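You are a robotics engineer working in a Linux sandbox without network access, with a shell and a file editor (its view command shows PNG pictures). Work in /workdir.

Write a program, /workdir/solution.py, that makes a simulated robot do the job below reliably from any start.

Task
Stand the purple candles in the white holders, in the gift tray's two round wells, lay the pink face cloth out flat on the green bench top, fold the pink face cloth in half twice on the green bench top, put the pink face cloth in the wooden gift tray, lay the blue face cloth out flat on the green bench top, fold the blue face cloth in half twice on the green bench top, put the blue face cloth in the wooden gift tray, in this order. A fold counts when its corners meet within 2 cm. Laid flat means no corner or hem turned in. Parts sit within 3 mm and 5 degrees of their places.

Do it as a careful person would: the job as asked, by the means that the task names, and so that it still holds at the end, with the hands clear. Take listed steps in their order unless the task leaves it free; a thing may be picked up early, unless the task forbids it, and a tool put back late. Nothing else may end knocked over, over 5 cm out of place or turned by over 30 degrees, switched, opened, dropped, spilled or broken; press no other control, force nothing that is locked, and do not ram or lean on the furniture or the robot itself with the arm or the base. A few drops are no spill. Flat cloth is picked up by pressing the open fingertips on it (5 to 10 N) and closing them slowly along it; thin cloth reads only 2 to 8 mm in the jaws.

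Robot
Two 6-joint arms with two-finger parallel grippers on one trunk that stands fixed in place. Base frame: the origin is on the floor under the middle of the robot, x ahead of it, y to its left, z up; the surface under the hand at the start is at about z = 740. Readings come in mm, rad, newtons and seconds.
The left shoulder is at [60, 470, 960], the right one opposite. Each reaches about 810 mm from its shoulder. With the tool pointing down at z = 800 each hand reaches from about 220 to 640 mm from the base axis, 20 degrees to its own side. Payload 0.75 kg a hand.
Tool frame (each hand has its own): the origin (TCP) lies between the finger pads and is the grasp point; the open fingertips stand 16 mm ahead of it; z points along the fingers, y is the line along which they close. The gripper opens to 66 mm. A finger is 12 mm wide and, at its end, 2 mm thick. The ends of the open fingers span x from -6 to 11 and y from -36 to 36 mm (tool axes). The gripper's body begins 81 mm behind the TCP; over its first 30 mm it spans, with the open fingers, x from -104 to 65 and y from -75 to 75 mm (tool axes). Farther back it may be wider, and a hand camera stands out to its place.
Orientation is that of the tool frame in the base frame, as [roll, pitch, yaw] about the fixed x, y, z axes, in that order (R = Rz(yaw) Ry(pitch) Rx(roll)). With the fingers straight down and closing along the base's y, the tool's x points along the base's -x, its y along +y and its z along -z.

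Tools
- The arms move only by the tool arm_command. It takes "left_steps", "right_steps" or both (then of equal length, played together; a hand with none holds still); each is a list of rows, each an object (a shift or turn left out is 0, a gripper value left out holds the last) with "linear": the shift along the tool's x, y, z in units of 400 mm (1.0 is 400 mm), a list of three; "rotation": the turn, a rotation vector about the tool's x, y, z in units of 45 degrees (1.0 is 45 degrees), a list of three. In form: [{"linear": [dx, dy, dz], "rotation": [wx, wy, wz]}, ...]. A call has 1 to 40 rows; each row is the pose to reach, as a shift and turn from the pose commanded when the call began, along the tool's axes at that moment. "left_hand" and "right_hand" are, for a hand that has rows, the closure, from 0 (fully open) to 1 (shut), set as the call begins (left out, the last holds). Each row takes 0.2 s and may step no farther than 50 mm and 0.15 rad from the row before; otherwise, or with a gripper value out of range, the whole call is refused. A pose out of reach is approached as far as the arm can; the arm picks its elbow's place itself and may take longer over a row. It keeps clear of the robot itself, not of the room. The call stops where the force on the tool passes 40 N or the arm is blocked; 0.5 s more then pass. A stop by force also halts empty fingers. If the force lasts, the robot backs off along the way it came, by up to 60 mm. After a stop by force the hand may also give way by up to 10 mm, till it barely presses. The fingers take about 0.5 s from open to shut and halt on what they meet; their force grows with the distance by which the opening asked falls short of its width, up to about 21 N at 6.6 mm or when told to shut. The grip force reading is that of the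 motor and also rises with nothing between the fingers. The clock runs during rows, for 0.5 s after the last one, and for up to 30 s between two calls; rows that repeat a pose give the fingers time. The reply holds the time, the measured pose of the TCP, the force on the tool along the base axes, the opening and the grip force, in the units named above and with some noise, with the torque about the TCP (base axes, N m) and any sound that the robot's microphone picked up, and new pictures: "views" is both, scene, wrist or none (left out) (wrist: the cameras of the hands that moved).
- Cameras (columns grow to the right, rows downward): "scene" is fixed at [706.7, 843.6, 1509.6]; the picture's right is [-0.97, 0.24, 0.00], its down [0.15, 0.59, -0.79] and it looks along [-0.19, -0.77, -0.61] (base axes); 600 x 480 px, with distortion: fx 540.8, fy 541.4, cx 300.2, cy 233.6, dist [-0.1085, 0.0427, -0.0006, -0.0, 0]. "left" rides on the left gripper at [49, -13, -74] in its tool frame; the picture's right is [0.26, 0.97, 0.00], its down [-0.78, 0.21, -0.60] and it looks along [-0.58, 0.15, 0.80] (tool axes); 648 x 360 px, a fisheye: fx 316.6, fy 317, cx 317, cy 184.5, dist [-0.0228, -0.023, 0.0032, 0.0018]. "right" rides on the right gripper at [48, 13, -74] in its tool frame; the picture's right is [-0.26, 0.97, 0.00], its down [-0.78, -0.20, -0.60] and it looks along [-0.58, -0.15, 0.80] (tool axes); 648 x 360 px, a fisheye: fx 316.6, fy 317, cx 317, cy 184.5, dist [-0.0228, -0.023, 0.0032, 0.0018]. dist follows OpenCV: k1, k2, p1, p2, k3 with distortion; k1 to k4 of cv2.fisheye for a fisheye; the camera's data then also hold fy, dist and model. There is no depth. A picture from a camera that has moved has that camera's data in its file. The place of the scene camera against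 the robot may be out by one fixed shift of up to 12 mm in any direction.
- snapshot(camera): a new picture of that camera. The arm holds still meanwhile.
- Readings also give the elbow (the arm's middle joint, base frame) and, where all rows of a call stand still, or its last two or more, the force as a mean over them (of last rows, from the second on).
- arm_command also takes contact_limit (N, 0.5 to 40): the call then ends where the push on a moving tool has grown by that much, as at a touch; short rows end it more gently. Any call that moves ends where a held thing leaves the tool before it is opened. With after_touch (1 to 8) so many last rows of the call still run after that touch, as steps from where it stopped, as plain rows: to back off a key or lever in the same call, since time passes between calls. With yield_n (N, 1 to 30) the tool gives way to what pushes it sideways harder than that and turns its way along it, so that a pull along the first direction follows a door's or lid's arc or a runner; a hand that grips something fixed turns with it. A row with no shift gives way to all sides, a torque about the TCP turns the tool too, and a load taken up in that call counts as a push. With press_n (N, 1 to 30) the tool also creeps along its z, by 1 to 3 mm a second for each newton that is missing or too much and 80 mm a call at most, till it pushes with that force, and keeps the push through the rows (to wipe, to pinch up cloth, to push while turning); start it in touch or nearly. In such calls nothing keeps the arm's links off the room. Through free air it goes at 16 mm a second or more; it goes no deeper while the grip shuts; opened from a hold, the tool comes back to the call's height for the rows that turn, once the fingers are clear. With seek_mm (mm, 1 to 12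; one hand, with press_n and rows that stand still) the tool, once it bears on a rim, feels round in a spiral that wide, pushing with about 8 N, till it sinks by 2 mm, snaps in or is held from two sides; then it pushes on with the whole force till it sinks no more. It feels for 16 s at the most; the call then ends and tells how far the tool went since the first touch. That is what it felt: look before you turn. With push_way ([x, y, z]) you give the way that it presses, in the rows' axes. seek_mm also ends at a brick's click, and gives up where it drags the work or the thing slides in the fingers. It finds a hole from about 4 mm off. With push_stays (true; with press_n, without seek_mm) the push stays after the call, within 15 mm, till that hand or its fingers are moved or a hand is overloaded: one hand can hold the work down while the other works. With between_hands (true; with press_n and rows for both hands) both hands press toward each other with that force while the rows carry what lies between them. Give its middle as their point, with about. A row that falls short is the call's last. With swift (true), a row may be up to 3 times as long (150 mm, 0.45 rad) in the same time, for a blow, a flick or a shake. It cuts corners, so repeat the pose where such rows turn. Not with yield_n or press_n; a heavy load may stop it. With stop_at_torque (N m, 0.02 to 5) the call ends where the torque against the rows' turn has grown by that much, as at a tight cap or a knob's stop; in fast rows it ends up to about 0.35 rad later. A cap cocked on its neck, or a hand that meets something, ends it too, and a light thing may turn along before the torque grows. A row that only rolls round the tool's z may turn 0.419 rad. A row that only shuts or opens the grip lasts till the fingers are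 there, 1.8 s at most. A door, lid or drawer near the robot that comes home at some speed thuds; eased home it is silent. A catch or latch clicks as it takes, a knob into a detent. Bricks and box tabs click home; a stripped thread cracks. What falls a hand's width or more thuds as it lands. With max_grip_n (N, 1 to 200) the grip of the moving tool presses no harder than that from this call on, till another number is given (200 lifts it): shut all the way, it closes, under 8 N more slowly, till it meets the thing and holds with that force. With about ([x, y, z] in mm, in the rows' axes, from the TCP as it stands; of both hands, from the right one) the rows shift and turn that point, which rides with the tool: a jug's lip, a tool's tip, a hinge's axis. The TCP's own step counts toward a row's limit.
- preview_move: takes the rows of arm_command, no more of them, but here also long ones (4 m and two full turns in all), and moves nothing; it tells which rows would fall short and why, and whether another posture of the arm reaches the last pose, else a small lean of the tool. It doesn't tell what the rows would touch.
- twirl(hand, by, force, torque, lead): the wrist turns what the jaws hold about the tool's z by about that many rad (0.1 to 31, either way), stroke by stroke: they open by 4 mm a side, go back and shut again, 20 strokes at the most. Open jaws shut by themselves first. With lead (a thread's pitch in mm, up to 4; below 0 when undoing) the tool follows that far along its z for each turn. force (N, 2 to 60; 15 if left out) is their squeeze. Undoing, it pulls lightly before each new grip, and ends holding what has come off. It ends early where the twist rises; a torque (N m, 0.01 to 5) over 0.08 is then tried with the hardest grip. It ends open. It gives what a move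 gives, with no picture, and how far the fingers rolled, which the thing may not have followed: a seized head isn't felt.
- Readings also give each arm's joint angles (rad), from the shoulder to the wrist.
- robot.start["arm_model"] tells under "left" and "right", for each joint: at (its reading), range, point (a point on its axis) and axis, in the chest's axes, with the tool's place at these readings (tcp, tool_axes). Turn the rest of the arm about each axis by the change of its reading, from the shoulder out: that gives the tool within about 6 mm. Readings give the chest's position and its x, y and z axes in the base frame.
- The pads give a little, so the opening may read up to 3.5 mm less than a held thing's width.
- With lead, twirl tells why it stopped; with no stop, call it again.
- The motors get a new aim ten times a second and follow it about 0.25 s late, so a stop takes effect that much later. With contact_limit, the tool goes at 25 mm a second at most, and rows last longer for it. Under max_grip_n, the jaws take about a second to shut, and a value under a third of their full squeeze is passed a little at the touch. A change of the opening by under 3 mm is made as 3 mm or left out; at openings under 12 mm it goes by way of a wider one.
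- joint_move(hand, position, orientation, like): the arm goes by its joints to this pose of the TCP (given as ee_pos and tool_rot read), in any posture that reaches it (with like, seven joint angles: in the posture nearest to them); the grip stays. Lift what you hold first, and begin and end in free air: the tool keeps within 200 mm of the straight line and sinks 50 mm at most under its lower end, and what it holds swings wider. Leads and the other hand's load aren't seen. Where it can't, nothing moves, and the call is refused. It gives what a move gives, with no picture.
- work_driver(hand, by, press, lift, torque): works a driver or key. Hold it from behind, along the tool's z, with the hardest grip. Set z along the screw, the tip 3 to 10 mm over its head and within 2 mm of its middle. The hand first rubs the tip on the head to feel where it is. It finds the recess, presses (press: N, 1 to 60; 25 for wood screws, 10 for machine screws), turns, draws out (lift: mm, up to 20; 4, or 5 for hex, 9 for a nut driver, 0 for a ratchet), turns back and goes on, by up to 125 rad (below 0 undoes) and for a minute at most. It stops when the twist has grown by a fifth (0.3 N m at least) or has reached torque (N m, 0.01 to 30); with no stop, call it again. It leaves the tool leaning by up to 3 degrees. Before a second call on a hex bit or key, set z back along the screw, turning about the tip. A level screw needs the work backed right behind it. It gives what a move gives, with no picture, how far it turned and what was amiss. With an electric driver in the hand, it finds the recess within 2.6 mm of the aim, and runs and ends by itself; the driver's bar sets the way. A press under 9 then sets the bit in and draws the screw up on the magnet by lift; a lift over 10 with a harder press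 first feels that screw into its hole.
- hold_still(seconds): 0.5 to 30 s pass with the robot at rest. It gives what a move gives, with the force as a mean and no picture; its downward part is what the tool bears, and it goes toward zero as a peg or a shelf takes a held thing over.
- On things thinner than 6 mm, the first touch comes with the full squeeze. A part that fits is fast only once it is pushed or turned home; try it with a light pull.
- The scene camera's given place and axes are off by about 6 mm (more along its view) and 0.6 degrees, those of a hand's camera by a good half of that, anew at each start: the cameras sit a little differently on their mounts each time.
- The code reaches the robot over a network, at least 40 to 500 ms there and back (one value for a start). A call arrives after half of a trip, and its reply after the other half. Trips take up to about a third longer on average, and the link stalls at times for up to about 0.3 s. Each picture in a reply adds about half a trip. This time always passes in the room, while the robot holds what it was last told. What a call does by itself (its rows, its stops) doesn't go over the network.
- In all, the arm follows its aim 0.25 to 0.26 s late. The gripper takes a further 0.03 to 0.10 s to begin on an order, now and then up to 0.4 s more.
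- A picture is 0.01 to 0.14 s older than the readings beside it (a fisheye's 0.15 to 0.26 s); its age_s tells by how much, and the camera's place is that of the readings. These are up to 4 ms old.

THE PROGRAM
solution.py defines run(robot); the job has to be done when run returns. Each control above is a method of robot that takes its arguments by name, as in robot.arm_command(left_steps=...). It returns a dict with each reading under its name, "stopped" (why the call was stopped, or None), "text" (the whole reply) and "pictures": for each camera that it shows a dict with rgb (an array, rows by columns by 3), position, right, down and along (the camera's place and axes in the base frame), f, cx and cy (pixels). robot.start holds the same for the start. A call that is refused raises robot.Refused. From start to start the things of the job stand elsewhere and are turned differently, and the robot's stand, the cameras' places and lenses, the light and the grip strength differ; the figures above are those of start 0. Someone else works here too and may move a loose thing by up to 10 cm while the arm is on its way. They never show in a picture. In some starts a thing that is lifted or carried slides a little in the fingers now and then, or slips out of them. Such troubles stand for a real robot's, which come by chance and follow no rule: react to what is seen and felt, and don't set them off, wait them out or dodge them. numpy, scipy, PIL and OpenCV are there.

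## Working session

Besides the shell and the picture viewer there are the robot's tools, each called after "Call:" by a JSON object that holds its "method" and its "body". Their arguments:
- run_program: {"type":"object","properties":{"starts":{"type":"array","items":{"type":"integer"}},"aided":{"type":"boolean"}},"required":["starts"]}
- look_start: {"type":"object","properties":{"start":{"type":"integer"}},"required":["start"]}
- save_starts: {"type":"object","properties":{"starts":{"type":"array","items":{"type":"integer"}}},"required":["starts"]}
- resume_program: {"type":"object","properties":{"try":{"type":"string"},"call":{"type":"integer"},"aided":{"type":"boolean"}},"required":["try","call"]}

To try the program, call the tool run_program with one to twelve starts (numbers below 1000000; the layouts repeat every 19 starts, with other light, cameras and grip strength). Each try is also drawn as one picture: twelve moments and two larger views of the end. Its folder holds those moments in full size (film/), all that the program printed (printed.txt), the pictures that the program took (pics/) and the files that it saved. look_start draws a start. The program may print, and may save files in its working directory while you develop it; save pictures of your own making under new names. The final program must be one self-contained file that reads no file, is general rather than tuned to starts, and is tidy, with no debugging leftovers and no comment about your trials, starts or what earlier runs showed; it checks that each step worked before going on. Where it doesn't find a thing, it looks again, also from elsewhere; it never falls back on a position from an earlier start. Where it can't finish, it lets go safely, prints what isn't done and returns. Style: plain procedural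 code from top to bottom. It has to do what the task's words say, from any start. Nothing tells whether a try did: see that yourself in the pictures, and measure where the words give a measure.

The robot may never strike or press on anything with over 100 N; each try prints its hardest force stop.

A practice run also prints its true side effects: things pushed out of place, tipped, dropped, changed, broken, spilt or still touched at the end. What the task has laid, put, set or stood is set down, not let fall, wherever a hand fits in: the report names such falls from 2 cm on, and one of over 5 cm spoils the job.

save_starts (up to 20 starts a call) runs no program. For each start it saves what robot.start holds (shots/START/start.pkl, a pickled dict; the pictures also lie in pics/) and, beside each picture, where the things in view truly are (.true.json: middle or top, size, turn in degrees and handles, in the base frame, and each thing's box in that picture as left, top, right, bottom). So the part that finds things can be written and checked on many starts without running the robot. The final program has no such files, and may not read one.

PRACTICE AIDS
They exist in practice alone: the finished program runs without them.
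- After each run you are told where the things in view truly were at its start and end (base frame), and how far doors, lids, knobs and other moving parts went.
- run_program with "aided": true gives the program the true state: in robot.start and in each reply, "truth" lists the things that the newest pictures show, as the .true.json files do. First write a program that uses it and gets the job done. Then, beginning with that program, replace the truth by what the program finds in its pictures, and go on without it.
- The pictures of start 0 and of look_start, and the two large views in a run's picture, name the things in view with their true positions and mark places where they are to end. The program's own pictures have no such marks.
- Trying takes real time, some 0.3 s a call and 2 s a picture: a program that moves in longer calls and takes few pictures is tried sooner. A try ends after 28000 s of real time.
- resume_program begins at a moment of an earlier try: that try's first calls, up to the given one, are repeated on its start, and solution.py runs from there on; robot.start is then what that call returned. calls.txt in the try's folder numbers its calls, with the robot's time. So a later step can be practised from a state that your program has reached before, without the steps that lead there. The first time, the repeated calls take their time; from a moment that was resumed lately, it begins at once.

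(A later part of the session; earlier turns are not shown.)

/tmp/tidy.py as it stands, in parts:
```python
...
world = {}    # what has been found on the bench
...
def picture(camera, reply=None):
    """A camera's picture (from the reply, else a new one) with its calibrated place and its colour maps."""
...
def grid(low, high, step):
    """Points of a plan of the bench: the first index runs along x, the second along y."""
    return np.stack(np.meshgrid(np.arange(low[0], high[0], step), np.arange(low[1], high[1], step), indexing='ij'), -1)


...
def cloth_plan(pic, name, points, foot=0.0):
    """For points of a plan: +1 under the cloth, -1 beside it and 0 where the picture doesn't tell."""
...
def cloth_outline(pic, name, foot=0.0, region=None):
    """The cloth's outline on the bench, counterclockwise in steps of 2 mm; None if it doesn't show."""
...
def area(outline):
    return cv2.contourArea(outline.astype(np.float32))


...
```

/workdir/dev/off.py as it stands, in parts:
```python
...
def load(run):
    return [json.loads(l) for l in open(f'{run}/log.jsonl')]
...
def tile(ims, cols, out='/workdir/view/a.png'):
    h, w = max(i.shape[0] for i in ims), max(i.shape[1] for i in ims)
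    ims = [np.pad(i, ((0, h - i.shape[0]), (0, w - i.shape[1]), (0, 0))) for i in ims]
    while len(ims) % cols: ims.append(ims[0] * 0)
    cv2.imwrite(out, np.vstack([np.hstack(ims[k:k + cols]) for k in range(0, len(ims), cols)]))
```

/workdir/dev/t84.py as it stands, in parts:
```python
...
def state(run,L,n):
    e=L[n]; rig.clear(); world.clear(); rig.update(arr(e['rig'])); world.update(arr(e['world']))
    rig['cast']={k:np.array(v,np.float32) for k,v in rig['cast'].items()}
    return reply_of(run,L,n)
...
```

Call:
{"method": "run_program", "body": {"starts": [307,308,309,310,311,312,313,314,315,316,317,318], "aided": true}}

```text
start 307: the program ran to its end; ended at 1787 s after 688 calls; force stops 0; side effects: none; picture: runs/040_start307/film.png
truly, at the start (base frame, mm): white votive holder middle [339.0, 60.0, 764.0], turned 62.0 degrees; purple votive candle middle [422.0, -150.0, 774.0], turned -112.0 degrees; white votive holder middle [489.0, 62.0, 764.0], turned 76.0 degrees; purple votive candle middle [436.0, 134.0, 774.0], turned 22.0 degrees; pink face cloth middle [345.0, 267.0, 757.0], its own corners [[334.0, 362.0, 743.0], [309.0, 246.0, 743.0], [345.0, 257.0, 759.0], [432.0, 378.0, 743.0]], 43% lying open; green bench top top [599.0, -5.0, 740.0], turned -90.0 degrees; wooden gift tray top [526.0, -290.0, 745.0], turned -90.0 degrees; blue face cloth middle [621.0, 227.0, 767.0], its own corners [[623.0, 297.0, 743.0], [612.0, 195.0, 745.0], [578.0, 123.0, 743.0], [673.0, 228.0, 748.0]], 20% lying open; wooden gift tray middle [494.0, -290.0, 757.0], turned -90.0 degrees; lantern knob middle [359.0, 490.0, 754.0], turned 90.0 degrees; cream pillar candle middle [359.0, 565.0, 778.0], turned -90.0 degrees
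truly, at the end (base frame, mm): white votive holder middle [330.0, -332.0, 769.0], turned -12.0 degrees; purple votive candle middle [331.0, -332.0, 785.0], turned -165.0 degrees; white votive holder middle [327.0, -248.0, 769.0], turned 18.0 degrees; purple votive candle middle [327.0, -248.0, 785.0], turned -70.0 degrees; pink face cloth middle [599.0, -296.0, 757.0], its own corners [[538.0, -360.0, 748.0], [537.0, -358.0, 758.0], [546.0, -360.0, 761.0], [535.0, -346.0, 769.0]], 27% lying open; green bench top top [599.0, -5.0, 740.0], turned -90.0 degrees; wooden gift tray top [526.0, -290.0, 745.0], turned -90.0 degrees; blue face cloth middle [456.0, -291.0, 757.0], its own corners [[403.0, -362.0, 757.0], [400.0, -348.0, 768.0], [399.0, -346.0, 748.0], [392.0, -352.0, 756.0]], 27% lying open; lantern knob middle [359.0, 490.0, 754.0], turned 90.0 degrees; wooden gift tray middle [494.0, -290.0, 757.0], turned -90.0 degrees; cream pillar candle middle [359.0, 565.0, 778.0], turned -90.0 degrees
The gift tray is packed.
real 4480 s

start 308: the program ran to its end; ended at 1724 s after 669 calls; force stops 1, the hardest at 40 N; side effects: none; picture: runs/040_start308/film.png
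truly, at the start (base frame, mm): white votive holder middle [529.0, 68.0, 764.0], turned 55.0 degrees; purple votive candle middle [318.0, 16.0, 774.0], turned 157.0 degrees; white votive holder middle [398.0, 24.0, 764.0], turned 4.0 degrees; purple votive candle middle [416.0, 100.0, 774.0], turned -147.0 degrees; pink face cloth middle [383.0, 331.0, 757.0], its own corners [[393.0, 430.0, 743.0], [345.0, 317.0, 743.0], [405.0, 319.0, 754.0], [492.0, 414.0, 743.0]], 43% lying open; green bench top top [599.0, 95.0, 740.0], turned -90.0 degrees; wooden gift tray top [526.0, -190.0, 745.0], turned -90.0 degrees; blue face cloth middle [620.0, 393.0, 767.0], its own corners [[615.0, 468.0, 743.0], [615.0, 367.0, 744.0], [583.0, 284.0, 743.0], [678.0, 379.0, 767.0]], 20% lying open; wooden gift tray middle [494.0, -190.0, 757.0], turned -90.0 degrees; lantern knob middle [359.0, 590.0, 754.0], turned 90.0 degrees; cream pillar candle middle [359.0, 665.0, 778.0], turned -90.0 degrees; lantern roof middle [519.0, 655.0, 776.0], turned -90.0 degrees
truly, at the end (base frame, mm): white votive holder middle [330.0, -148.0, 769.0], turned 9.0 degrees; purple votive candle middle [331.0, -232.0, 785.0], turned 98.0 degrees; white votive holder middle [330.0, -232.0, 769.0], turned -52.0 degrees; purple votive candle middle [330.0, -148.0, 785.0], turned 145.0 degrees; pink face cloth middle [595.0, -189.0, 758.0], its own corners [[536.0, -243.0, 770.0], [537.0, -247.0, 748.0], [538.0, -254.0, 755.0], [537.0, -255.0, 761.0]], 26% lying open; green bench top top [599.0, 95.0, 740.0], turned -90.0 degrees; wooden gift tray top [526.0, -190.0, 745.0], turned -90.0 degrees; blue face cloth middle [450.0, -192.0, 758.0], its own corners [[398.0, -263.0, 761.0], [392.0, -259.0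, 759.0], [404.0, -254.0, 748.0], [391.0, -245.0, 772.0]], 26% lying open; wooden gift tray middle [494.0, -190.0, 757.0], turned -90.0 degrees
The gift tray is packed.
real 4504 s

start 309: the program ran to its end; ended at 2914 s after 1156 calls; force stops 0; side effects: spa cloth blue is still touched; picture: runs/040_start309/film.png
truly, at the start (base frame, mm): white votive holder middle [306.0, 31.0, 764.0], turned 41.0 degrees; purple votive candle middle [371.0, 124.0, 774.0], turned -75.0 degrees; white votive holder middle [413.0, -148.0, 764.0], turned 163.0 degrees; purple votive candle middle [307.0, 127.0, 774.0], turned 167.0 degrees; pink face cloth middle [385.0, 288.0, 757.0], its own corners [[363.0, 370.0, 743.0], [357.0, 247.0, 742.0], [399.0, 262.0, 782.0], [455.0, 393.0, 743.0]], 43% lying open; green bench top top [599.0, -5.0, 740.0], turned -90.0 degrees; wooden gift tray top [526.0, -290.0, 745.0], turned -90.0 degrees; blue face cloth middle [623.0, 292.0, 767.0], its own corners [[606.0, 364.0, 745.0], [620.0, 266.0, 744.0], [599.0, 188.0, 743.0], [684.0, 288.0, 747.0]], 20% lying open; lantern knob middle [359.0, 490.0, 754.0], turned 90.0 degrees; wooden gift tray middle [494.0, -290.0, 757.0], turned -90.0 degrees; cream pillar candle middle [359.0, 565.0, 778.0], turned -90.0 degrees; lantern roof middle [519.0, 555.0, 776.0], turned -90.0 degrees; brass candle cup middle [359.0, 645.0, 756.0], turned -90.0 degrees
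truly, at the end (base frame, mm): white votive holder middle [329.0, -249.0, 769.0], turned -23.0 degrees; purple votive candle middle [330.0, -249.0, 785.0], turned -148.0 degrees; white votive holder middle [329.0, -333.0, 769.0], turned 108.0 degrees; purple votive candle middle [330.0, -334.0, 785.0], turned 37.0 degrees; pink face cloth middle [601.0, -295.0, 758.0], its own corners [[549.0, -362.0, 764.0], [543.0, -349.0, 768.0], [540.0, -360.0, 749.0], [548.0, -362.0, 756.0]], 27% lying open; green bench top top [599.0, -5.0, 740.0], turned -90.0 degrees; wooden gift tray top [526.0, -290.0, 745.0], turned -90.0 degrees; blue face cloth middle [370.0, -6.0, 747.0], its own corners [[308.0, -126.0, 760.0], [305.0, -129.0, 747.0], [330.0, 120.0, 746.0], [316.0, 105.0, 771.0]], 47% lying open; lantern knob middle [359.0, 490.0, 754.0], turned 90.0 degrees; wooden gift tray middle [494.0, -290.0, 757.0], turned -90.0 degrees
tart, 20.0, -0.45, axis)], speed=120.0, rest=1, views='scene')
  File "solution.py", line 1227, in carry
    reply = move({hand: [station[hand] for station in stations] for hand in stations[0]}, **options)
  File "solution.py", line 261, in move
    reply = send(rows, grip, {**options, **last})
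  File "solution.py", line 237, in send
    reply = take_readings(rig['robot'].arm_command(**options))
                          ~~~~~~~~~~~~~~~~~~~~~~~~^^^^^^^^^^^
  File "solution.py", line 1835, in call
    if _time.time() - _T0[0] > 7600: raise RuntimeError('practice time is over')
                                     ^^^^^^^^^^^^^^^^^^^^^^^^^^^^^^^^^^^^^^^^^^^
RuntimeError: practice time is over

real 7606 s

start 310: the program ran to its end; ended at 2990 s after 1136 calls; force stops 2, the hardest at 40 N; side effects: none; picture: runs/040_start310/film.png
truly, at the start (base frame, mm): white votive holder middle [437.0, -86.0, 764.0], turned 133.0 degrees; purple votive candle middle [475.0, 43.0, 774.0], turned -122.0 degrees; white votive holder middle [300.0, -119.0, 764.0], turned -122.0 degrees; purple votive candle middle [409.0, -4.0, 774.0], turned -14.0 degrees; pink face cloth middle [402.0, 279.0, 756.0], its own corners [[417.0, 354.0, 743.0], [367.0, 256.0, 742.0], [465.0, 254.0, 749.0], [499.0, 381.0, 743.0]], 43% lying open; green bench top top [599.0, -5.0, 740.0], turned -90.0 degrees; wooden gift tray top [526.0, -290.0, 745.0], turned -90.0 degrees; blue face cloth middle [629.0, 264.0, 766.0], its own corners [[597.0, 332.0, 743.0], [643.0, 240.0, 744.0], [656.0, 153.0, 746.0], [682.0, 261.0, 794.0]], 21% lying open; wooden gift tray middle [494.0, -290.0, 757.0], turned -90.0 degrees; lantern knob middle [359.0, 490.0, 754.0], turned 90.0 degrees; cream pillar candle middle [359.0, 565.0, 778.0], turned -90.0 degrees; lantern roof middle [519.0, 555.0, 776.0], turned -90.0 degrees
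truly, at the end (base frame, mm): white votive holder middle [329.0, -248.0, 769.0], turned 87.0 degrees; purple votive candle middle [329.0, -247.0, 785.0], turned -173.0 degrees; white votive holder middle [330.0, -332.0, 769.0], turned -177.0 degrees; purple votive candle middle [331.0, -332.0, 785.0], turned -67.0 degrees; pink face cloth middle [590.0, -284.0, 758.0], its own corners [[536.0, -347.0, 755.0], [540.0, -345.0, 748.0], [538.0, -341.0, 767.0], [538.0, -354.0, 763.0]], 27% lying open; green bench top top [599.0, -5.0, 740.0], turned -90.0 degrees; wooden gift tray top [526.0, -290.0, 745.0], turned -90.0 degrees; blue face cloth middle [347.0, 90.0, 753.0], its own corners [[279.0, 38.0, 743.0], [280.0, 43.0, 763.0], [284.0, 32.0, 756.0], [278.0, 41.0, 754.0]], 26% lying open; wooden gift tray middle [494.0, -290.0, 757.0], turned -90.0 degrees; lantern knob middle [359.0, 490.0, 754.0], turned 90.0 degrees; cream pillar candle middle [359.0, 565.0, 778.0], turned -90.0 degrees

             ~~~~~~~~~~^^^^^^^^^^^^^^^^^^^^^^^^^^^^^^
  File "solution.py", line 1292, in touch_down
    stay(hands, 6, **pressing(hands, force))
    ~~~~^^^^^^^^^^^^^^^^^^^^^^^^^^^^^^^^^^^^
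  File "solution.py", line 274, in stay
    return send({hand: still for hand in hands}, grip, options)
  File "solution.py", line 237, in send
    reply = take_readings(rig['robot'].arm_command(**options))
                          ~~~~~~~~~~~~~~~~~~~~~~~~^^^^^^^^^^^
  File "solution.py", line 1835, in call
    if _time.time() - _T0[0] > 7600: raise RuntimeError('practice time is over')
                                     ^^^^^^^^^^^^^^^^^^^^^^^^^^^^^^^^^^^^^^^^^^^
RuntimeError: practice time is over

real 7602 s

start 311: the program ran to its end; ended at 1302 s after 529 calls; force stops 0; side effects: none; picture: runs/040_start311/film.png
truly, at the start (base frame, mm): white votive holder middle [493.0, -34.0, 764.0], turned -106.0 degrees; purple votive candle middle [366.0, 35.0, 774.0], turned 170.0 degrees; white votive holder middle [429.0, -115.0, 764.0], turned 17.0 degrees; purple votive candle middle [355.0, -38.0, 774.0], turned -47.0 degrees; pink face cloth middle [356.0, 275.0, 758.0], its own corners [[360.0, 367.0, 743.0], [318.0, 262.0, 746.0], [381.0, 261.0, 773.0], [443.0, 375.0, 743.0]], 41% lying open; green bench top top [599.0, -5.0, 740.0], turned -90.0 degrees; wooden gift tray top [526.0, -290.0, 745.0], turned -90.0 degrees; blue face cloth middle [557.0, 210.0, 760.0], its own corners [[585.0, 278.0, 744.0], [563.0, 182.0, 744.0], [497.0, 119.0, 743.0], [487.0, 204.0, 760.0]], 29% lying open; wooden gift tray middle [494.0, -290.0, 757.0], turned -90.0 degrees
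truly, at the end (base frame, mm): white votive holder middle [331.0, -246.0, 769.0], turned -156.0 degrees; purple votive candle middle [332.0, -246.0, 785.0], turned 124.0 degrees; white votive holder middle [330.0, -330.0, 769.0], turned -24.0 degrees; purple votive candle middle [331.0, -330.0, 785.0], turned -102.0 degrees; pink face cloth middle [597.0, -283.0, 757.0], its own corners [[535.0, -346.0, 757.0], [540.0, -339.0, 750.0], [542.0, -341.0, 767.0], [548.0, -357.0, 761.0]], 28% lying open; green bench top top [599.0, -5.0, 740.0], turned -90.0 degrees; wooden gift tray top [527.0, -289.0, 745.0], turned -90.0 degrees; blue face cloth middle [452.0, -286.0, 759.0], its own corners [[401.0, -343.0, 748.0], [398.0, -350.0, 755.0], [401.0, -352.0, 766.0], [392.0, -338.0, 764.0]], 26% lying open; lantern knob middle [359.0, 490.0, 754.0], turned 90.0 degrees; wooden gift tray middle [495.0, -289.0, 757.0], turned -90.0 degrees; cream pillar candle middle [359.0, 565.0, 778.0], turned -90.0 degrees
The gift tray is packed.
real 3463 s

start 312: the program ran to its end; ended at 1375 s after 568 calls; force stops 0; side effects: none; picture: runs/040_start312/film.png
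truly, at the start (base frame, mm): white votive holder middle [508.0, 120.0, 764.0], turned 3.0 degrees; purple votive candle middle [339.0, -38.0, 774.0], turned 49.0 degrees; white votive holder middle [412.0, 111.0, 764.0], turned 64.0 degrees; purple votive candle middle [297.0, 133.0, 774.0], turned -159.0 degrees; pink face cloth middle [376.0, 382.0, 756.0], its own corners [[361.0, 460.0, 743.0], [344.0, 351.0, 743.0], [393.0, 390.0, 750.0], [450.0, 504.0, 743.0]], 44% lying open; green bench top top [599.0, 95.0, 740.0], turned -90.0 degrees; wooden gift tray top [526.0, -190.0, 745.0], turned -90.0 degrees; blue face cloth middle [640.0, 322.0, 763.0], its own corners [[616.0, 389.0, 743.0], [658.0, 297.0, 742.0], [671.0, 209.0, 747.0], [691.0, 339.0, 778.0]], 25% lying open; wooden gift tray middle [494.0, -190.0, 757.0], turned -90.0 degrees
truly, at the end (base frame, mm): white votive holder middle [329.0, -231.0, 769.0], turned -81.0 degrees; purple votive candle middle [329.0, -231.0, 785.0], turned -4.0 degrees; white votive holder middle [330.0, -150.0, 769.0], turned -16.0 degrees; purple votive candle middle [331.0, -149.0, 785.0], turned 134.0 degrees; pink face cloth middle [595.0, -186.0, 759.0], its own corners [[541.0, -246.0, 748.0], [540.0, -242.0, 774.0], [533.0, -247.0, 761.0], [537.0, -251.0, 754.0]], 26% lying open; green bench top top [599.0, 95.0, 740.0], turned -90.0 degrees; wooden gift tray top [526.0, -190.0, 745.0], turned -90.0 degrees; blue face cloth middle [456.0, -192.0, 759.0], its own corners [[400.0, -255.0, 748.0], [400.0, -254.0, 760.0], [394.0, -252.0, 763.0], [400.0, -250.0, 771.0]], 25% lying open; wooden gift tray middle [494.0, -190.0, 757.0], turned -90.0 degrees
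The gift tray is packed.
real 3871 s

start 313: the program ran to its end; ended at 1791 s after 693 calls; force stops 0; side effects: none; picture: runs/040_start313/film.png
truly, at the start (base frame, mm): white votive holder middle [455.0, 72.0, 764.0], turned -135.0 degrees; purple votive candle middle [401.0, 185.0, 774.0], turned 7.0 degrees; white votive holder middle [320.0, -53.0, 764.0], turned 85.0 degrees; purple votive candle middle [331.0, 159.0, 774.0], turned -97.0 degrees; pink face cloth middle [344.0, 350.0, 757.0], its own corners [[336.0, 443.0, 743.0], [309.0, 329.0, 743.0], [357.0, 350.0, 753.0], [433.0, 457.0, 743.0]], 41% lying open; green bench top top [599.0, 95.0, 740.0], turned -90.0 degrees; wooden gift tray top [526.0, -190.0, 745.0], turned -90.0 degrees; blue face cloth middle [536.0, 380.0, 767.0], its own corners [[522.0, 455.0, 743.0], [535.0, 355.0, 744.0], [508.0, 274.0, 743.0], [596.0, 365.0, 771.0]], 21% lying open; wooden gift tray middle [494.0, -190.0, 757.0], turned -90.0 degrees; lantern knob middle [359.0, 590.0, 754.0], turned 90.0 degrees; cream pillar candle middle [359.0, 665.0, 778.0], turned -90.0 degrees; lantern roof middle [519.0, 655.0, 776.0], turned -90.0 degrees
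truly, at the end (base frame, mm): white votive holder middle [330.0, -147.0, 769.0], turned 158.0 degrees; purple votive candle middle [329.0, -147.0, 785.0], turned -80.0 degrees; white votive holder middle [331.0, -232.0, 769.0], turned 15.0 degrees; purple votive candle middle [332.0, -231.0, 785.0], turned -180.0 degrees; pink face cloth middle [593.0, -185.0, 758.0], its own corners [[538.0, -246.0, 770.0], [536.0, -239.0, 749.0], [546.0, -253.0, 752.0], [538.0, -250.0, 755.0]], 26% lying open; green bench top top [599.0, 95.0, 740.0], turned -90.0 degrees; wooden gift tray top [526.0, -190.0, 745.0], turned -90.0 degrees; blue face cloth middle [455.0, -189.0, 757.0], its own corners [[398.0, -247.0, 748.0], [403.0, -249.0, 769.0], [398.0, -252.0, 761.0], [398.0, -261.0, 753.0]], 27% lying open; wooden gift tray middle [494.0, -190.0, 757.0], turned -90.0 degrees
The gift tray is packed.
real 4706 s

start 314: the program ran to its end; ended at 1385 s after 584 calls; force stops 2, the hardest at 40 N; side effects: none; picture: runs/040_start314/film.png
truly, at the start (base frame, mm): white votive holder middle [519.0, 174.0, 764.0], turned -175.0 degrees; purple votive candle middle [508.0, 54.0, 774.0], turned 124.0 degrees; white votive holder middle [326.0, -73.0, 764.0], turned 160.0 degrees; purple votive candle middle [313.0, 164.0, 774.0], turned -113.0 degrees; pink face cloth middle [397.0, 335.0, 757.0], its own corners [[397.0, 430.0, 743.0], [354.0, 312.0, 743.0], [408.0, 326.0, 773.0], [491.0, 419.0, 743.0]], 40% lying open; green bench top top [599.0, 45.0, 740.0], turned -90.0 degrees; wooden gift tray top [526.0, -240.0, 745.0], turned -90.0 degrees; blue face cloth middle [597.0, 275.0, 766.0], its own corners [[602.0, 346.0, 743.0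], [591.0, 242.0, 743.0], [563.0, 162.0, 743.0], [652.0, 271.0, 761.0]], 22% lying open; wooden gift tray middle [494.0, -240.0, 757.0], turned -90.0 degrees; lantern knob middle [359.0, 540.0, 754.0], turned 90.0 degrees
truly, at the end (base frame, mm): white votive holder middle [329.0, -198.0, 769.0], turned 60.0 degrees; purple votive candle middle [329.0, -198.0, 785.0], turned 74.0 degrees; white votive holder middle [330.0, -281.0, 769.0], turned 104.0 degrees; purple votive candle middle [330.0, -281.0, 785.0], turned 175.0 degrees; pink face cloth middle [597.0, -241.0, 757.0], its own corners [[543.0, -310.0, 760.0], [537.0, -306.0, 757.0], [540.0, -301.0, 748.0], [540.0, -297.0, 766.0]], 27% lying open; green bench top top [599.0, 45.0, 740.0], turned -90.0 degrees; wooden gift tray top [526.0, -240.0, 745.0], turned -90.0 degrees; blue face cloth middle [454.0, -244.0, 757.0], its own corners [[402.0, -318.0, 762.0], [404.0, -302.0, 770.0], [402.0, -309.0, 748.0], [395.0, -310.0, 754.0]], 27% lying open; wooden gift tray middle [494.0, -240.0, 757.0], turned -90.0 degrees; lantern knob middle [359.0, 540.0, 754.0], turned 90.0 degrees
The gift tray is packed.
real 3817 s

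start 315: the program ran to its end; ended at 875 s after 381 calls; force stops 1, the hardest at 40 N; side effects: none; picture: runs/040_start315/film.png
truly, at the start (base frame, mm): white votive holder middle [467.0, -49.0, 764.0], turned -85.0 degrees; purple votive candle middle [482.0, 82.0, 774.0], turned -168.0 degrees; white votive holder middle [308.0, -56.0, 764.0], turned -35.0 degrees; purple votive candle middle [412.0, 71.0, 774.0], turned 10.0 degrees; pink face cloth middle [408.0, 233.0, 758.0], its own corners [[385.0, 330.0, 743.0], [373.0, 209.0, 743.0], [422.0, 239.0, 769.0], [481.0, 349.0, 743.0]], 41% lying open; green bench top top [599.0, -5.0, 740.0], turned -90.0 degrees; wooden gift tray top [526.0, -290.0, 745.0], turned -90.0 degrees; blue face cloth middle [641.0, 277.0, 769.0], its own corners [[608.0, 341.0, 744.0], [646.0, 252.0, 744.0], [648.0, 171.0, 743.0], [691.0, 298.0, 765.0]], 20% lying open; wooden gift tray middle [494.0, -290.0, 757.0], turned -90.0 degrees; lantern knob middle [359.0, 490.0, 754.0], turned 90.0 degrees
truly, at the end (base frame, mm): white votive holder middle [330.0, -248.0, 769.0], turned -135.0 degrees; purple votive candle middle [331.0, -247.0, 785.0], turned 124.0 degrees; white votive holder middle [330.0, -329.0, 769.0], turned -96.0 degrees; purple votive candle middle [330.0, -328.0, 785.0], turned -56.0 degrees; pink face cloth middle [599.0, -284.0, 757.0], its own corners [[548.0, -346.0, 748.0], [542.0, -340.0, 768.0], [541.0, -348.0, 764.0], [544.0, -352.0, 758.0]], 26% lying open; green bench top top [599.0, -5.0, 740.0], turned -90.0 degrees; wooden gift tray top [527.0, -288.0, 745.0], turned -90.0 degrees; blue face cloth middle [450.0, -288.0, 757.0], its own corners [[391.0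, -354.0, 758.0], [394.0, -349.0, 748.0], [398.0, -348.0, 767.0], [401.0, -362.0, 756.0]], 27% lying open; lantern knob middle [359.0, 490.0, 754.0], turned 90.0 degrees; wooden gift tray middle [495.0, -288.0, 757.0], turned -90.0 degrees
The gift tray is packed.
real 2474 s

start 316: the program ran to its end; ended at 1404 s after 562 calls; force stops 0; side effects: none; picture: runs/040_start316/film.png
truly, at the start (base frame, mm): white votive holder middle [300.0, -34.0, 764.0], turned 62.0 degrees; purple votive candle middle [393.0, -145.0, 774.0], turned 133.0 degrees; white votive holder middle [524.0, -158.0, 764.0], turned -60.0 degrees; purple votive candle middle [424.0, -11.0, 774.0], turned -58.0 degrees; pink face cloth middle [387.0, 244.0, 755.0], its own corners [[368.0, 319.0, 743.0], [358.0, 207.0, 743.0], [418.0, 258.0, 750.0], [443.0, 375.0, 743.0]], 44% lying open; green bench top top [599.0, -55.0, 740.0], turned -90.0 degrees; wooden gift tray top [526.0, -340.0, 745.0], turned -90.0 degrees; blue face cloth middle [614.0, 179.0, 764.0], its own corners [[623.0, 246.0, 743.0], [614.0, 145.0, 743.0], [576.0, 67.0, 747.0], [670.0, 176.0, 765.0]], 24% lying open; lantern knob middle [359.0, 440.0, 754.0], turned 90.0 degrees; wooden gift tray middle [494.0, -340.0, 757.0], turned -90.0 degrees; cream pillar candle middle [359.0, 515.0, 778.0], turned -90.0 degrees; lantern roof middle [519.0, 505.0, 776.0], turned -90.0 degrees
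truly, at the end (base frame, mm): white votive holder middle [329.0, -297.0, 769.0], turned 0.0 degrees; purple votive candle middle [330.0, -383.0, 785.0], turned 88.0 degrees; white votive holder middle [330.0, -382.0, 769.0], turned -95.0 degrees; purple votive candle middle [329.0, -297.0, 785.0], turned -110.0 degrees; pink face cloth middle [597.0, -322.0, 760.0], its own corners [[542.0, -379.0, 765.0], [547.0, -374.0, 748.0], [541.0, -383.0, 754.0], [551.0, -395.0, 761.0]], 26% lying open; green bench top top [599.0, -55.0, 740.0], turned -90.0 degrees; wooden gift tray top [526.0, -340.0, 745.0], turned -90.0 degrees; blue face cloth middle [455.0, -334.0, 758.0], its own corners [[394.0, -393.0, 753.0], [405.0, -403.0, 763.0], [400.0, -388.0, 770.0], [398.0, -391.0, 748.0]], 27% lying open; lantern knob middle [359.0, 440.0, 754.0], turned 90.0 degrees; cream pillar candle middle [359.0, 515.0, 778.0], turned -90.0 degrees; wooden gift tray middle [494.0, -340.0, 757.0], turned -90.0 degrees
The gift tray is packed.
real 3866 s

start 317: the program ran to its end; ended at 731 s after 295 calls; force stops 0; side effects: none; picture: runs/040_start317/film.png
truly, at the start (base frame, mm): white votive holder middle [372.0, -47.0, 764.0], turned 134.0 degrees; purple votive candle middle [284.0, 117.0, 774.0], turned 56.0 degrees; white votive holder middle [300.0, -142.0, 764.0], turned 2.0 degrees; purple votive candle middle [484.0, 147.0, 774.0], turned -111.0 degrees; pink face cloth middle [402.0, 294.0, 755.0], its own corners [[393.0, 386.0, 743.0], [358.0, 266.0, 743.0], [465.0, 160.0, 743.0], [492.0, 406.0, 743.0]], 53% lying open; green bench top top [599.0, -5.0, 740.0], turned -90.0 degrees; wooden gift tray top [526.0, -290.0, 745.0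], turned -90.0 degrees; blue face cloth middle [622.0, 258.0, 767.0], its own corners [[622.0, 326.0, 743.0], [618.0, 224.0, 743.0], [587.0, 146.0, 743.0], [673.0, 263.0, 763.0]], 22% lying open; wooden gift tray middle [494.0, -290.0, 757.0], turned -90.0 degrees; lantern knob middle [359.0, 490.0, 754.0], turned 90.0 degrees; cream pillar candle middle [359.0, 565.0, 778.0], turned -90.0 degrees
truly, at the end (base frame, mm): white votive holder middle [329.0, -247.0, 769.0], turned 80.0 degrees; purple votive candle middle [329.0, -247.0, 785.0], turned -11.0 degrees; white votive holder middle [330.0, -331.0, 769.0], turned -50.0 degrees; purple votive candle middle [330.0, -332.0, 785.0], turned 169.0 degrees; pink face cloth middle [596.0, -292.0, 759.0], its own corners [[545.0, -364.0, 760.0], [540.0, -347.0, 768.0], [550.0, -357.0, 748.0], [538.0, -360.0, 751.0]], 26% lying open; green bench top top [599.0, -5.0, 740.0], turned -90.0 degrees; wooden gift tray top [526.0, -290.0, 745.0], turned -90.0 degrees; blue face cloth middle [455.0, -294.0, 758.0], its own corners [[399.0, -359.0, 763.0], [397.0, -348.0, 770.0], [399.0, -352.0, 748.0], [393.0, -358.0, 753.0]], 26% lying open; lantern knob middle [359.0, 490.0, 754.0], turned 90.0 degrees; wooden gift tray middle [494.0, -290.0, 757.0], turned -90.0 degrees; cream pillar candle middle [359.0, 565.0, 778.0], turned -90.0 degrees
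Stopped: the blue face cloth is out of reach. Not done: flattening, folding and packing the blue face cloth; the last look at the packed tray.
real 1866 s

start 318: the program ran to its end; ended at 2852 s after 1035 calls; force stops 4, the hardest at 45 N; side effects: none; picture: runs/040_start318/film.png
truly, at the start (base frame, mm): white votive holder middle [387.0, 13.0, 764.0], turned -109.0 degrees; purple votive candle middle [273.0, 42.0, 774.0], turned 127.0 degrees; white votive holder middle [306.0, -143.0, 764.0], turned -8.0 degrees; purple votive candle middle [502.0, -29.0, 774.0], turned -165.0 degrees; pink face cloth middle [337.0, 318.0, 757.0], its own corners [[322.0, 412.0, 743.0], [300.0, 295.0, 743.0], [402.0, 295.0, 764.0], [419.0, 423.0, 736.0]], 43% lying open; green bench top top [599.0, -5.0, 740.0], turned -90.0 degrees; wooden gift tray top [526.0, -290.0, 745.0], turned -90.0 degrees; blue face cloth middle [642.0, 274.0, 768.0], its own corners [[654.0, 343.0, 743.0], [637.0, 246.0, 744.0], [591.0, 181.0, 743.0], [686.0, 267.0, 786.0]], 20% lying open; wooden gift tray middle [494.0, -290.0, 757.0], turned -90.0 degrees; lantern knob middle [359.0, 490.0, 754.0], turned 90.0 degrees
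truly, at the end (base frame, mm): white votive holder middle [328.0, -247.0, 769.0], turned -166.0 degrees; purple votive candle middle [330.0, -331.0, 785.0], turned 60.0 degrees; white votive holder middle [329.0, -332.0, 769.0], turned -59.0 degrees; purple votive candle middle [328.0, -246.0, 785.0], turned 149.0 degrees; pink face cloth middle [382.0, 163.0, 749.0], its own corners [[366.0, 340.0, 765.0], [304.0, 140.0, 743.0], [452.0, 13.0, 743.0], [325.0, 93.0, 767.0]], 55% lying open; green bench top top [599.0, -5.0, 740.0], turned -90.0 degrees; wooden gift tray top [526.0, -287.0, 745.0], turned -89.0 degrees; blue face cloth middle [642.0, 274.0, 768.0], its own corners [[654.0, 343.0, 743.0], [637.0, 246.0, 744.0], [591.0, 181.0, 743.0], [686.0, 267.0, 786.0]], 20% lying open; lantern knob middle [359.0, 490.0, 754.0], turned 90.0 degrees; cream pillar candle middle [359.0, 565.0, 778.0], turned -90.0 degrees; lantern roof middle [519.0, 555.0, 776.0], turned -90.0 degrees; brass candle cup middle [359.0, 645.0, 756.0], turned -90.0 degrees; wooden gift tray middle [494.0, -287.0, 757.0], turned -89.0 degrees; lantern base middle [499.0, 775.0, 753.0], turned -90.0 degrees

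    unseen = look_at_holds(name, holds, poses, look)
  File "solution.py", line 1251, in look_at_holds
    reply = move(paths, speed=200.0 if look == FAR_LOOK else 140.0, grip=30.0, rest=2, views='wrist')
  File "solution.py", line 261, in move
    reply = send(rows, grip, {**options, **last})
  File "solution.py", line 237, in send
    reply = take_readings(rig['robot'].arm_command(**options))
                          ~~~~~~~~~~~~~~~~~~~~~~~~^^^^^^^^^^^
  File "solution.py", line 1835, in call
    if _time.time() - _T0[0] > 7600: raise RuntimeError('practice time is over')
                                     ^^^^^^^^^^^^^^^^^^^^^^^^^^^^^^^^^^^^^^^^^^^
RuntimeError: practice time is over

real 7605 s
```

```bash
cd /workdir; python3 dev/seq.py 040; cat dev/seq.py
```

```text
307 C242 1222 F(176)[14][12] G[13] Ty[17] ==481==
      112p1111222 F(316)[13][12] G[33X] g-12?122 F(388)[22X][10]22 F(422)[16][8] G[21X] g-12?1221122 F(536)[13][7] G[19] Ty[29X]O12122 F(643)[5][10] G[21] Ty[18] ==1784==
308 C216 12S22 F(160)[9][4] G[27X] g-1112 F(229)[3][18] G[15] Ty[12] ==647==
      112?2?12222 F(352)[28X][13]222 F(397)[24X][8]22 F(431)[14][6] G[18] Ty[25X]O112221!122 F(579)[24X][17]222 F(624)[5][10] G[20] Ty[20] ==1721==
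309 C184 122 F(137)[25X][16]222 F(182)[10][7] G[28X] g-112222 F(274)[14][9] G[21X] g-1222 F(345)[27X][13]2211221222 F(464)[16][13] G[14] Ty[12] ==1212==
      122 F(541)[4][23X]221p11222 F(630)[28X][19]222?2122p11122?2?1222 F(789)[4][16] G[35X] g-1112112 F(889)[13][20] G[59X] g-1S!221121122 F(1021)[8][16] G[20] Ty[27X]O121122 F(1138)[15][10] G
310 C216 111222 F(180)[6][11] G[12] TSy[14] ==503==
      12p12 F(258)[11][13] G[18] Ty[22X]O12p2p1122 F(368)[21X][6]2222 F(424)[6][27X]222 F(469)[9][17] G[20] TSy[21X]O1122 F(565)[25X][8]222 F(610)[19][15] G[22X] g-112?2 F(671)[29X][23X]22 F(705)[5][18] G[40X] g-1122 F(775)[11][13] G[37X] g-1111222 F(876)[7][14] G[24X] g-112 F(935)[8][15] G[28X] g-1111221222!122 F(1103)[18][10] G[14] T
311 C175 m122 F(141)[18][21X]222212?12?2?112?1111222 F(319)[16][11] G[20] Ty[20] ==867==
      112 F(395)[27X][4]222212?12 F(484)[10][13] G[17] Ty[18] ==1299==
312 C205 1122 F(158)[22X][9]22 F(192)[24X][9]222 F(237)[20][8] G[13] Ty[12] ==630==
      12?2?122 F(328)[0][12] G[18] Ty[22X]O11222 F(433)[18][23X]222 F(478)[27X][16]222 F(523)[9][17] G[16] Ty[9] ==1372==
313 C317 12112p22 F(237)[18][17] G[26X] g-122 F(297)[14][5] G[21X] g-11122 F(377)[13][10] G[11] Ty[6] ==1037==
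      1212 F(464)[25X][14]22 F(498)[15][18] G[20X] g-112 F(557)[13][5] G[32X] g-112122 F(648)[16][7] G[12] Ty[14] ==1787==
314 C202 m?m12222 F(184)[20X][10]22 F(218)[12][22X]22122p1212 F(317)[22X][15]22 F(351)[5][8] G[14] TSy[14] ==900==
      1122 F(438)[26X][23X]22 F(472)[25X][9]22222 F(539)[8][7] G[14] TSy[17] ==1382==
315 C211 1211S11112 F(214)[26X][11]222 F(259)[15][7] G[11] Ty[13] ==670==
      122 F(336)[10][13] G[19] TSy[17] ==872==
316 C168 m1112?112222 F(198)[22X][3]221p222 F(267)[12][21X]221p22 F(325)[13][8] G[30X] g-1122 F(395)[10][23X]222 F(440)[7][12] G[21] Ty[19] ==1196==
      122 F(517)[12][6] G[17] Ty[18] ==1401==
317 C185 1122 F(143)[10][14] G[19] Ty[20] ==426==
      1?1?12?2?1?1222 F(251)[11][7] G[12] T GAVEUP 730
318 C195 12 F(123)[14][13] G[51X] g-1122?1222 F(227)[17][8] G[12] TSyOS!O1222S F(332)[13][6] G[20] Ty[20X]O12 F(407)[10][2] G[22X] g-11122 F(487)[17][4] G[35X] g-1122 F(557)[4][8] G[18] Ty[22X]O12222?11S22S2 F(704)[13][7] G[48X] g-112 F(763)[18][9] G[54X] g-1111122 F(863)[13][6] G[18] TyO12p2p122 F(964)[0][8] G[24X] g-12212
"""seq.py RUN: one letter per move"""
import sys,glob,re
for run in sorted(glob.glob('/workdir/runs/%s_start*'%sys.argv[1])):
    out=''; 
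    for l in open(run+'/dbg.txt'):
        m=re.match(r'\[(\d+) (\d+)s\] (.*)',l)
        if not m: continue
        n,t,x=m.groups()
        if x.startswith('CANDLES'): out+='C%s '%t
        elif x.startswith('PLAN'): out+='2' if "'left'" in x and "'right'" in x else '1'
        elif x.startswith('MAKE ROOM'): out+='m'
        elif x.startswith('NOT SIGHTED'): out+='?'
        elif x.startswith('NO POSES'): out+='p'
        elif x.startswith('CARRY FAILED'): out+='!'
        elif x.startswith('VARIANTS'): out+=' F(%s)'%n
        elif x.startswith('SHAPE 1'): out+=' G' if 'True' in x else ' g-'
        elif x.startswith('SHAPE 2'): out+=' T' if 'True' in x else ' t-'
        elif x.startswith('MEET'):
            a,b=map(float,x.split()[1:]); out+='[%d%s]'%(round(a),'' if a<b else 'X')
        elif x.startswith('in tray'): out+='y'
        elif x.startswith('take out'): out+='O'
        elif x.startswith('PACKED'): out+=' ==%s==\n      '%t
        elif x.startswith('GAVE'): out+=' GAVEUP %s'%t
        elif x.startswith('STOPPED') and 'as much' not in x: out+='S'
    print(run.split('start')[1],out.rstrip())
```

```bash
cd /workdir; tail -40 runs/040_start317/dbg.txt | cut -c1-220
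```

```text
[258 633s] goals [array([344.2, 117.7]), array([ 310.3, -135.8])] gathered [26, 26]
[259 636s] TRUTH down blue 366,88,18 346,120,8 313,-136,10 343,-120,32 sides [38, 258, 34, 209] spread 258 open 0.50 top 32
[262 642s] quiet sight left [344.2 117.7] [ 0. -1.] 0.95
[262 642s] quiet sight right [ 310.3 -135.8] [12. -5.] 0.97
[262 642s] TRUTH look1 blue 343,106,20 344,118,9 322,-140,7 322,-135,13 sides [12, 259, 5, 242] spread 258 open 0.51 top 26
[262 642s] MISS left [4.  1.5] with [ 0.  -0.9]
[262 642s] MISS right [-5.5 -3. ] with [3.9 0. ]
[262 642s] MEET 11.18 20.00
[262 642s] MEET 6.71 20.00
[263 645s] TRUTH folds 1 blue 343,106,20 344,118,9 322,-140,7 322,-135,13 sides [12, 259, 5, 242] spread 258 open 0.51 top 26
[263 645s] SHAPE 1 [131.  267.5] misfit 16 area 0.52 [393.9  -7.6] True
[264 650s] quiet sight left [340.  131.2] [  6. -15.] 0.94
[265 652s] quiet sight left [346.  116.2] [ 0. -1.] 0.94
[266 654s] quiet sight left [383.8 112. ] [0. 2.] 1.00
[269 660s] scooped left z 1.8 depth 13.4 W 6.10 lean 0.15
[270 663s] quiet sight scene [329.1  54.4] [-28.  12.] 0.77
[270 663s] TRUTH dragged blue 343,296,37 363,300,10 300,59,7 301,62,13 sides [20, 249, 3, 238] spread 249 open 0.49 top 44
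[270 663s] tail [301.1  66.4] W 5.50 tip [382.6 275.2 760.8]
[271 667s] quiet sight right [301.1  66.4] [-1. -9.] 0.97
[271 667s] TRUTH before blue 343,296,37 362,300,10 300,59,7 301,62,13 sides [19, 249, 3, 238] spread 248 open 0.49 top 44
[271 667s] lower [301.8  60.3] [301.   56.9]
[273 675s] quiet sight left [301.1  66.4] [ 2. -9.] 0.99
[273 675s] TRUTH arc2 blue 296,133,85 326,157,77 301,58,7 301,61,13 sides [38, 102, 3, 72] spread 102 open 0.29 top 85
[274 677s] fold 2 at [352.9  85.1 773.5] W 5.30 edge [303.1  57.4]
[278 688s] quiet sight right [301.1  66.4] [ -1. -10.] 0.97
[278 688s] TRUTH look2 blue 305,56,18 308,64,26 300,58,4 301,61,10 sides [9, 10, 3, 6] spread 10 open 0.26 top 41
[278 688s] upper [308.6  63.8] [299.9  54.9]
[278 688s] MEET 12.42 20.00
[279 691s] TRUTH folds 2 blue 305,56,18 308,64,26 300,58,4 301,61,10 sides [9, 10, 3, 6] spread 10 open 0.26 top 41
[279 691s] SHAPE 2 [133.2 154.1] misfit 11 area 0.29 [375.6 130.9] True
[279 691s] SCOOPV {'s3': 'D', 'grip3': 200, 'down': 0.9, 'up': 0.65}
[280 691s] tray [115, 90] [ 494.3 -290.7    0. ]
[281 697s] quiet sight right [300.1  62.5] [ 2. -5.] 0.98
[282 699s] quiet sight right [302.1  57.5] [-1.  0.] 0.89
[283 701s] quiet sight right [342.8  52.4] [ 0. -1.] 0.96
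[288 711s] scooped right z 0.4 depth 34.3 W 8.60 lean -0.05
[288 711s] TRUTH scooped blue 315,78,33 320,80,36 316,71,10 309,74,15 sides [5, 10, 8, 7] spread 12 open 0.24 top 38
[294 730s] TRUTH folds 3 blue 399,-359,23 397,-348,30 399,-352,8 393,-358,13 sides [11, 4, 8, 6] spread 11 open 0.26 top 45
[294 730s] SHAPE 3 [126.4 132.9] misfit 8 area 0.25 [ 460.9 -275.2] True
[294 730s] GAVE UP the blue face cloth is out of reach
```

```bash
cd /workdir; cat dev/off.py; cat dev/t84.py | head -40; cat dev/show.py; python3 dev/show.py 040_start317 1 900 294s
```

```text
"""offline helpers: load the program's parts with a fake robot"""
import os, sys, json, pickle, glob, numpy as np, cv2
np.set_printoptions(precision=2, suppress=True, linewidth=160)
NS = {}
VERBOSE = [False]
def dbg(*a, **k):
    if VERBOSE[0]: print(*a)
NS['V']={'pinch':'B'}; NS['dbg'] = dbg; NS['dump'] = lambda *a, **k: None
for f in sorted(glob.glob('/workdir/' + os.environ.get('SRC', 'src') + '/p*.py')):
    exec(compile(open(f).read(), f, 'exec'), NS)
globals().update({k: v for k, v in NS.items() if not k.startswith('__')})
class Fake:
    def __init__(s, start): s.start = start
    def hold_still(s, seconds): return s.start
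def start_of(s):
    return pickle.load(open(f'/workdir/shots/{s if os.path.exists(f"/workdir/shots/{s}") else s % 19}/start.pkl', 'rb'))
def truth_of(s):
    T = {}
    for c in ('scene', 'left', 'right'):
        for t in json.load(open(f'/workdir/shots/{s if os.path.exists(f"/workdir/shots/{s}") else s % 19}/pics/000_{c}.true.json'))['things']:
            t.pop('box', None)
            if t not in T.setdefault(t['name'], []): T[t['name']].append(t)
    return T
def load(run):
    return [json.loads(l) for l in open(f'{run}/log.jsonl')]
def reply_of(run, L, n):
    r = dict(L[n]); r['pictures'] = {}
    for cam, d in r['pics'].items():
        c = {k: (np.array(v) if isinstance(v, list) else v) for k, v in d.items()}
        c['rgb'] = cv2.imread(f'{run}/n{n:03d}_{cam}.png')[:, :, ::-1].copy()
        r['pictures'][cam] = c
    return r
def draw(pic, pts, col=(0, 0, 255), im=None, k=1):
    im = cv2.resize(pic['rgb'][:, :, ::-1].copy(), None, fx=k, fy=k, interpolation=cv2.INTER_CUBIC) if im is None else im
    for p in project(pic, np.asarray(pts).reshape(-1, 3)):
        cv2.circle(im, (int(round((p[0] + .5) * k - .5)), int(round((p[1] + .5) * k - .5))), 1, col, -1)
    return im
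def tile(ims, cols, out='/workdir/view/a.png'):
    h, w = max(i.shape[0] for i in ims), max(i.shape[1] for i in ims)
    ims = [np.pad(i, ((0, h - i.shape[0]), (0, w - i.shape[1]), (0, 0))) for i in ims]
    while len(ims) % cols: ims.append(ims[0] * 0)
    cv2.imwrite(out, np.vstack([np.hstack(ims[k:k + cols]) for k in range(0, len(ims), cols)]))
from off import *
import sys
def arr(v):
    if isinstance(v, dict): return {k: (x if k == 'model' else arr(x)) for k, x in v.items()}
    if isinstance(v, list):
        try: return np.array(v, float) if v and v[0] is not None and not isinstance(v[0], str) else v
        except Exception: return v
    return v
def state(run,L,n):
    e=L[n]; rig.clear(); world.clear(); rig.update(arr(e['rig'])); world.update(arr(e['world']))
    rig['cast']={k:np.array(v,np.float32) for k,v in rig['cast'].items()}
    return reply_of(run,L,n)
if __name__=='__main__':
    ims=[]
    for tag in sys.argv[1:]:
        r,n=tag.split(':'); run='/workdir/runs/'+r; L=load(run); n=int(n)
        pic=picture('scene',state(run,L,n)); k=4
        im=draw(pic,tray_edges(pic)[:,0],(0,0,255),k=k); before=world['tray'].copy()
        VERBOSE[0]=True; find_tray(pic); print(before,world['tray'])
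        im=draw(pic,tray_edges(pic)[:,0],(255,0,0),im,k=k)
        c=project(pic,from_tray([0,0,15.]))*k; x,y=int(max(0,c[0]-390)),int(max(0,c[1]-220)); ims.append(im[y:y+440,x:x+780])
    tile(ims,2)
"""show.py cols width n[slr]...: pictures of the last run; scene pictures are cut to the cloth"""
import sys, glob, cv2, numpy as np
R=sorted(glob.glob('/workdir/runs/*'))[-1]; args=sys.argv[1:]
if not args[0].isdigit(): R='/workdir/runs/'+args.pop(0)
cols,w=int(args[0]),int(args[1]); ims=[]
for a in args[2:]:
    cam={'s':'scene','l':'left','r':'right'}[a[-1]]; im=cv2.imread(f'{R}/n{int(a[:-1]):03d}_{cam}.png')
    if cam=='scene':
        f=cv2.GaussianBlur(im,(0,0),2).astype(float)+8; m=(f[...,2]>1.15*f[...,1])&(f[...,0]>1.02*f[...,1])&(f[...,1]>70)
        n,lab,st,ce=cv2.connectedComponentsWithStats(m.astype(np.uint8)); cx,cy=ce[1+st[1:,4].argmax()] if n>1 else (300,240)
        x=int(np.clip(cx-117,0,600-234)); y=int(np.clip(cy-65,0,480-130)); im=im[y:y+130,x:x+234]
    else: im=np.clip(255*(im/255.)**0.75,0,255).astype(np.uint8)
    im=cv2.resize(im,(w,w*360//648),interpolation=cv2.INTER_CUBIC if cam=='scene' else cv2.INTER_AREA); cv2.putText(im,a,(3,15),0,.5,(0,255,255),1); ims.append(im)
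while len(ims)%cols: ims.append(ims[0]*0)
cv2.imwrite('/workdir/view/a.png',np.vstack([np.hstack(ims[k:k+cols]) for k in range(0,len(ims),cols)]))
```

View /workdir/view/a.png

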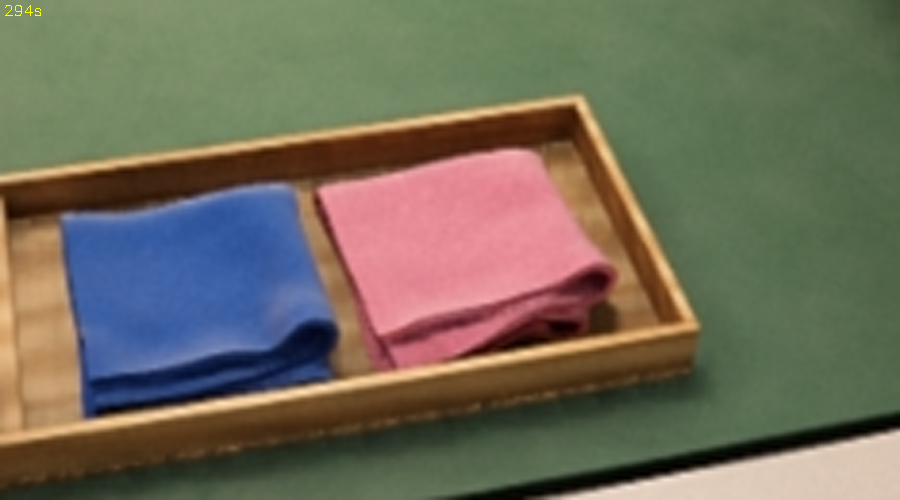

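```bash
cd /workdir/dev; cat > t90.py <<'EOF'
from t84 import *
run='/workdir/runs/040_start317'; L=load(run); pic=picture('scene',state(run,L,294))
print(world['bench'],world['tray'])
for foot in (0,18.):
    o=cloth_outline(pic,'blue',foot); print(foot,o.min(0),o.max(0),area(o))
low,high=world['bench']+[[-60.],[60.]]
P=[cloth_plan(pic,'blue',grid(low,high,1.5),f) for f in (0.,18.)]
ims=[cv2.cvtColor((p*120+128).astype(np.uint8),cv2.COLOR_GRAY2BGR) for p in P]
tile([pic['rgb'][:,:,::-1].copy()]+ims,3)
EOF
python3 t90.py
```

```text
[[ 252.22 -428.25]
 [ 952.22  421.75]] [ 494.31 -290.69    0.  ]
0 [ 396.22 -342.75] [ 525.22 -206.25] 16402.265364300692
18.0 [255.22 389.27] [928.72 417.75] 16467.90408104239
```

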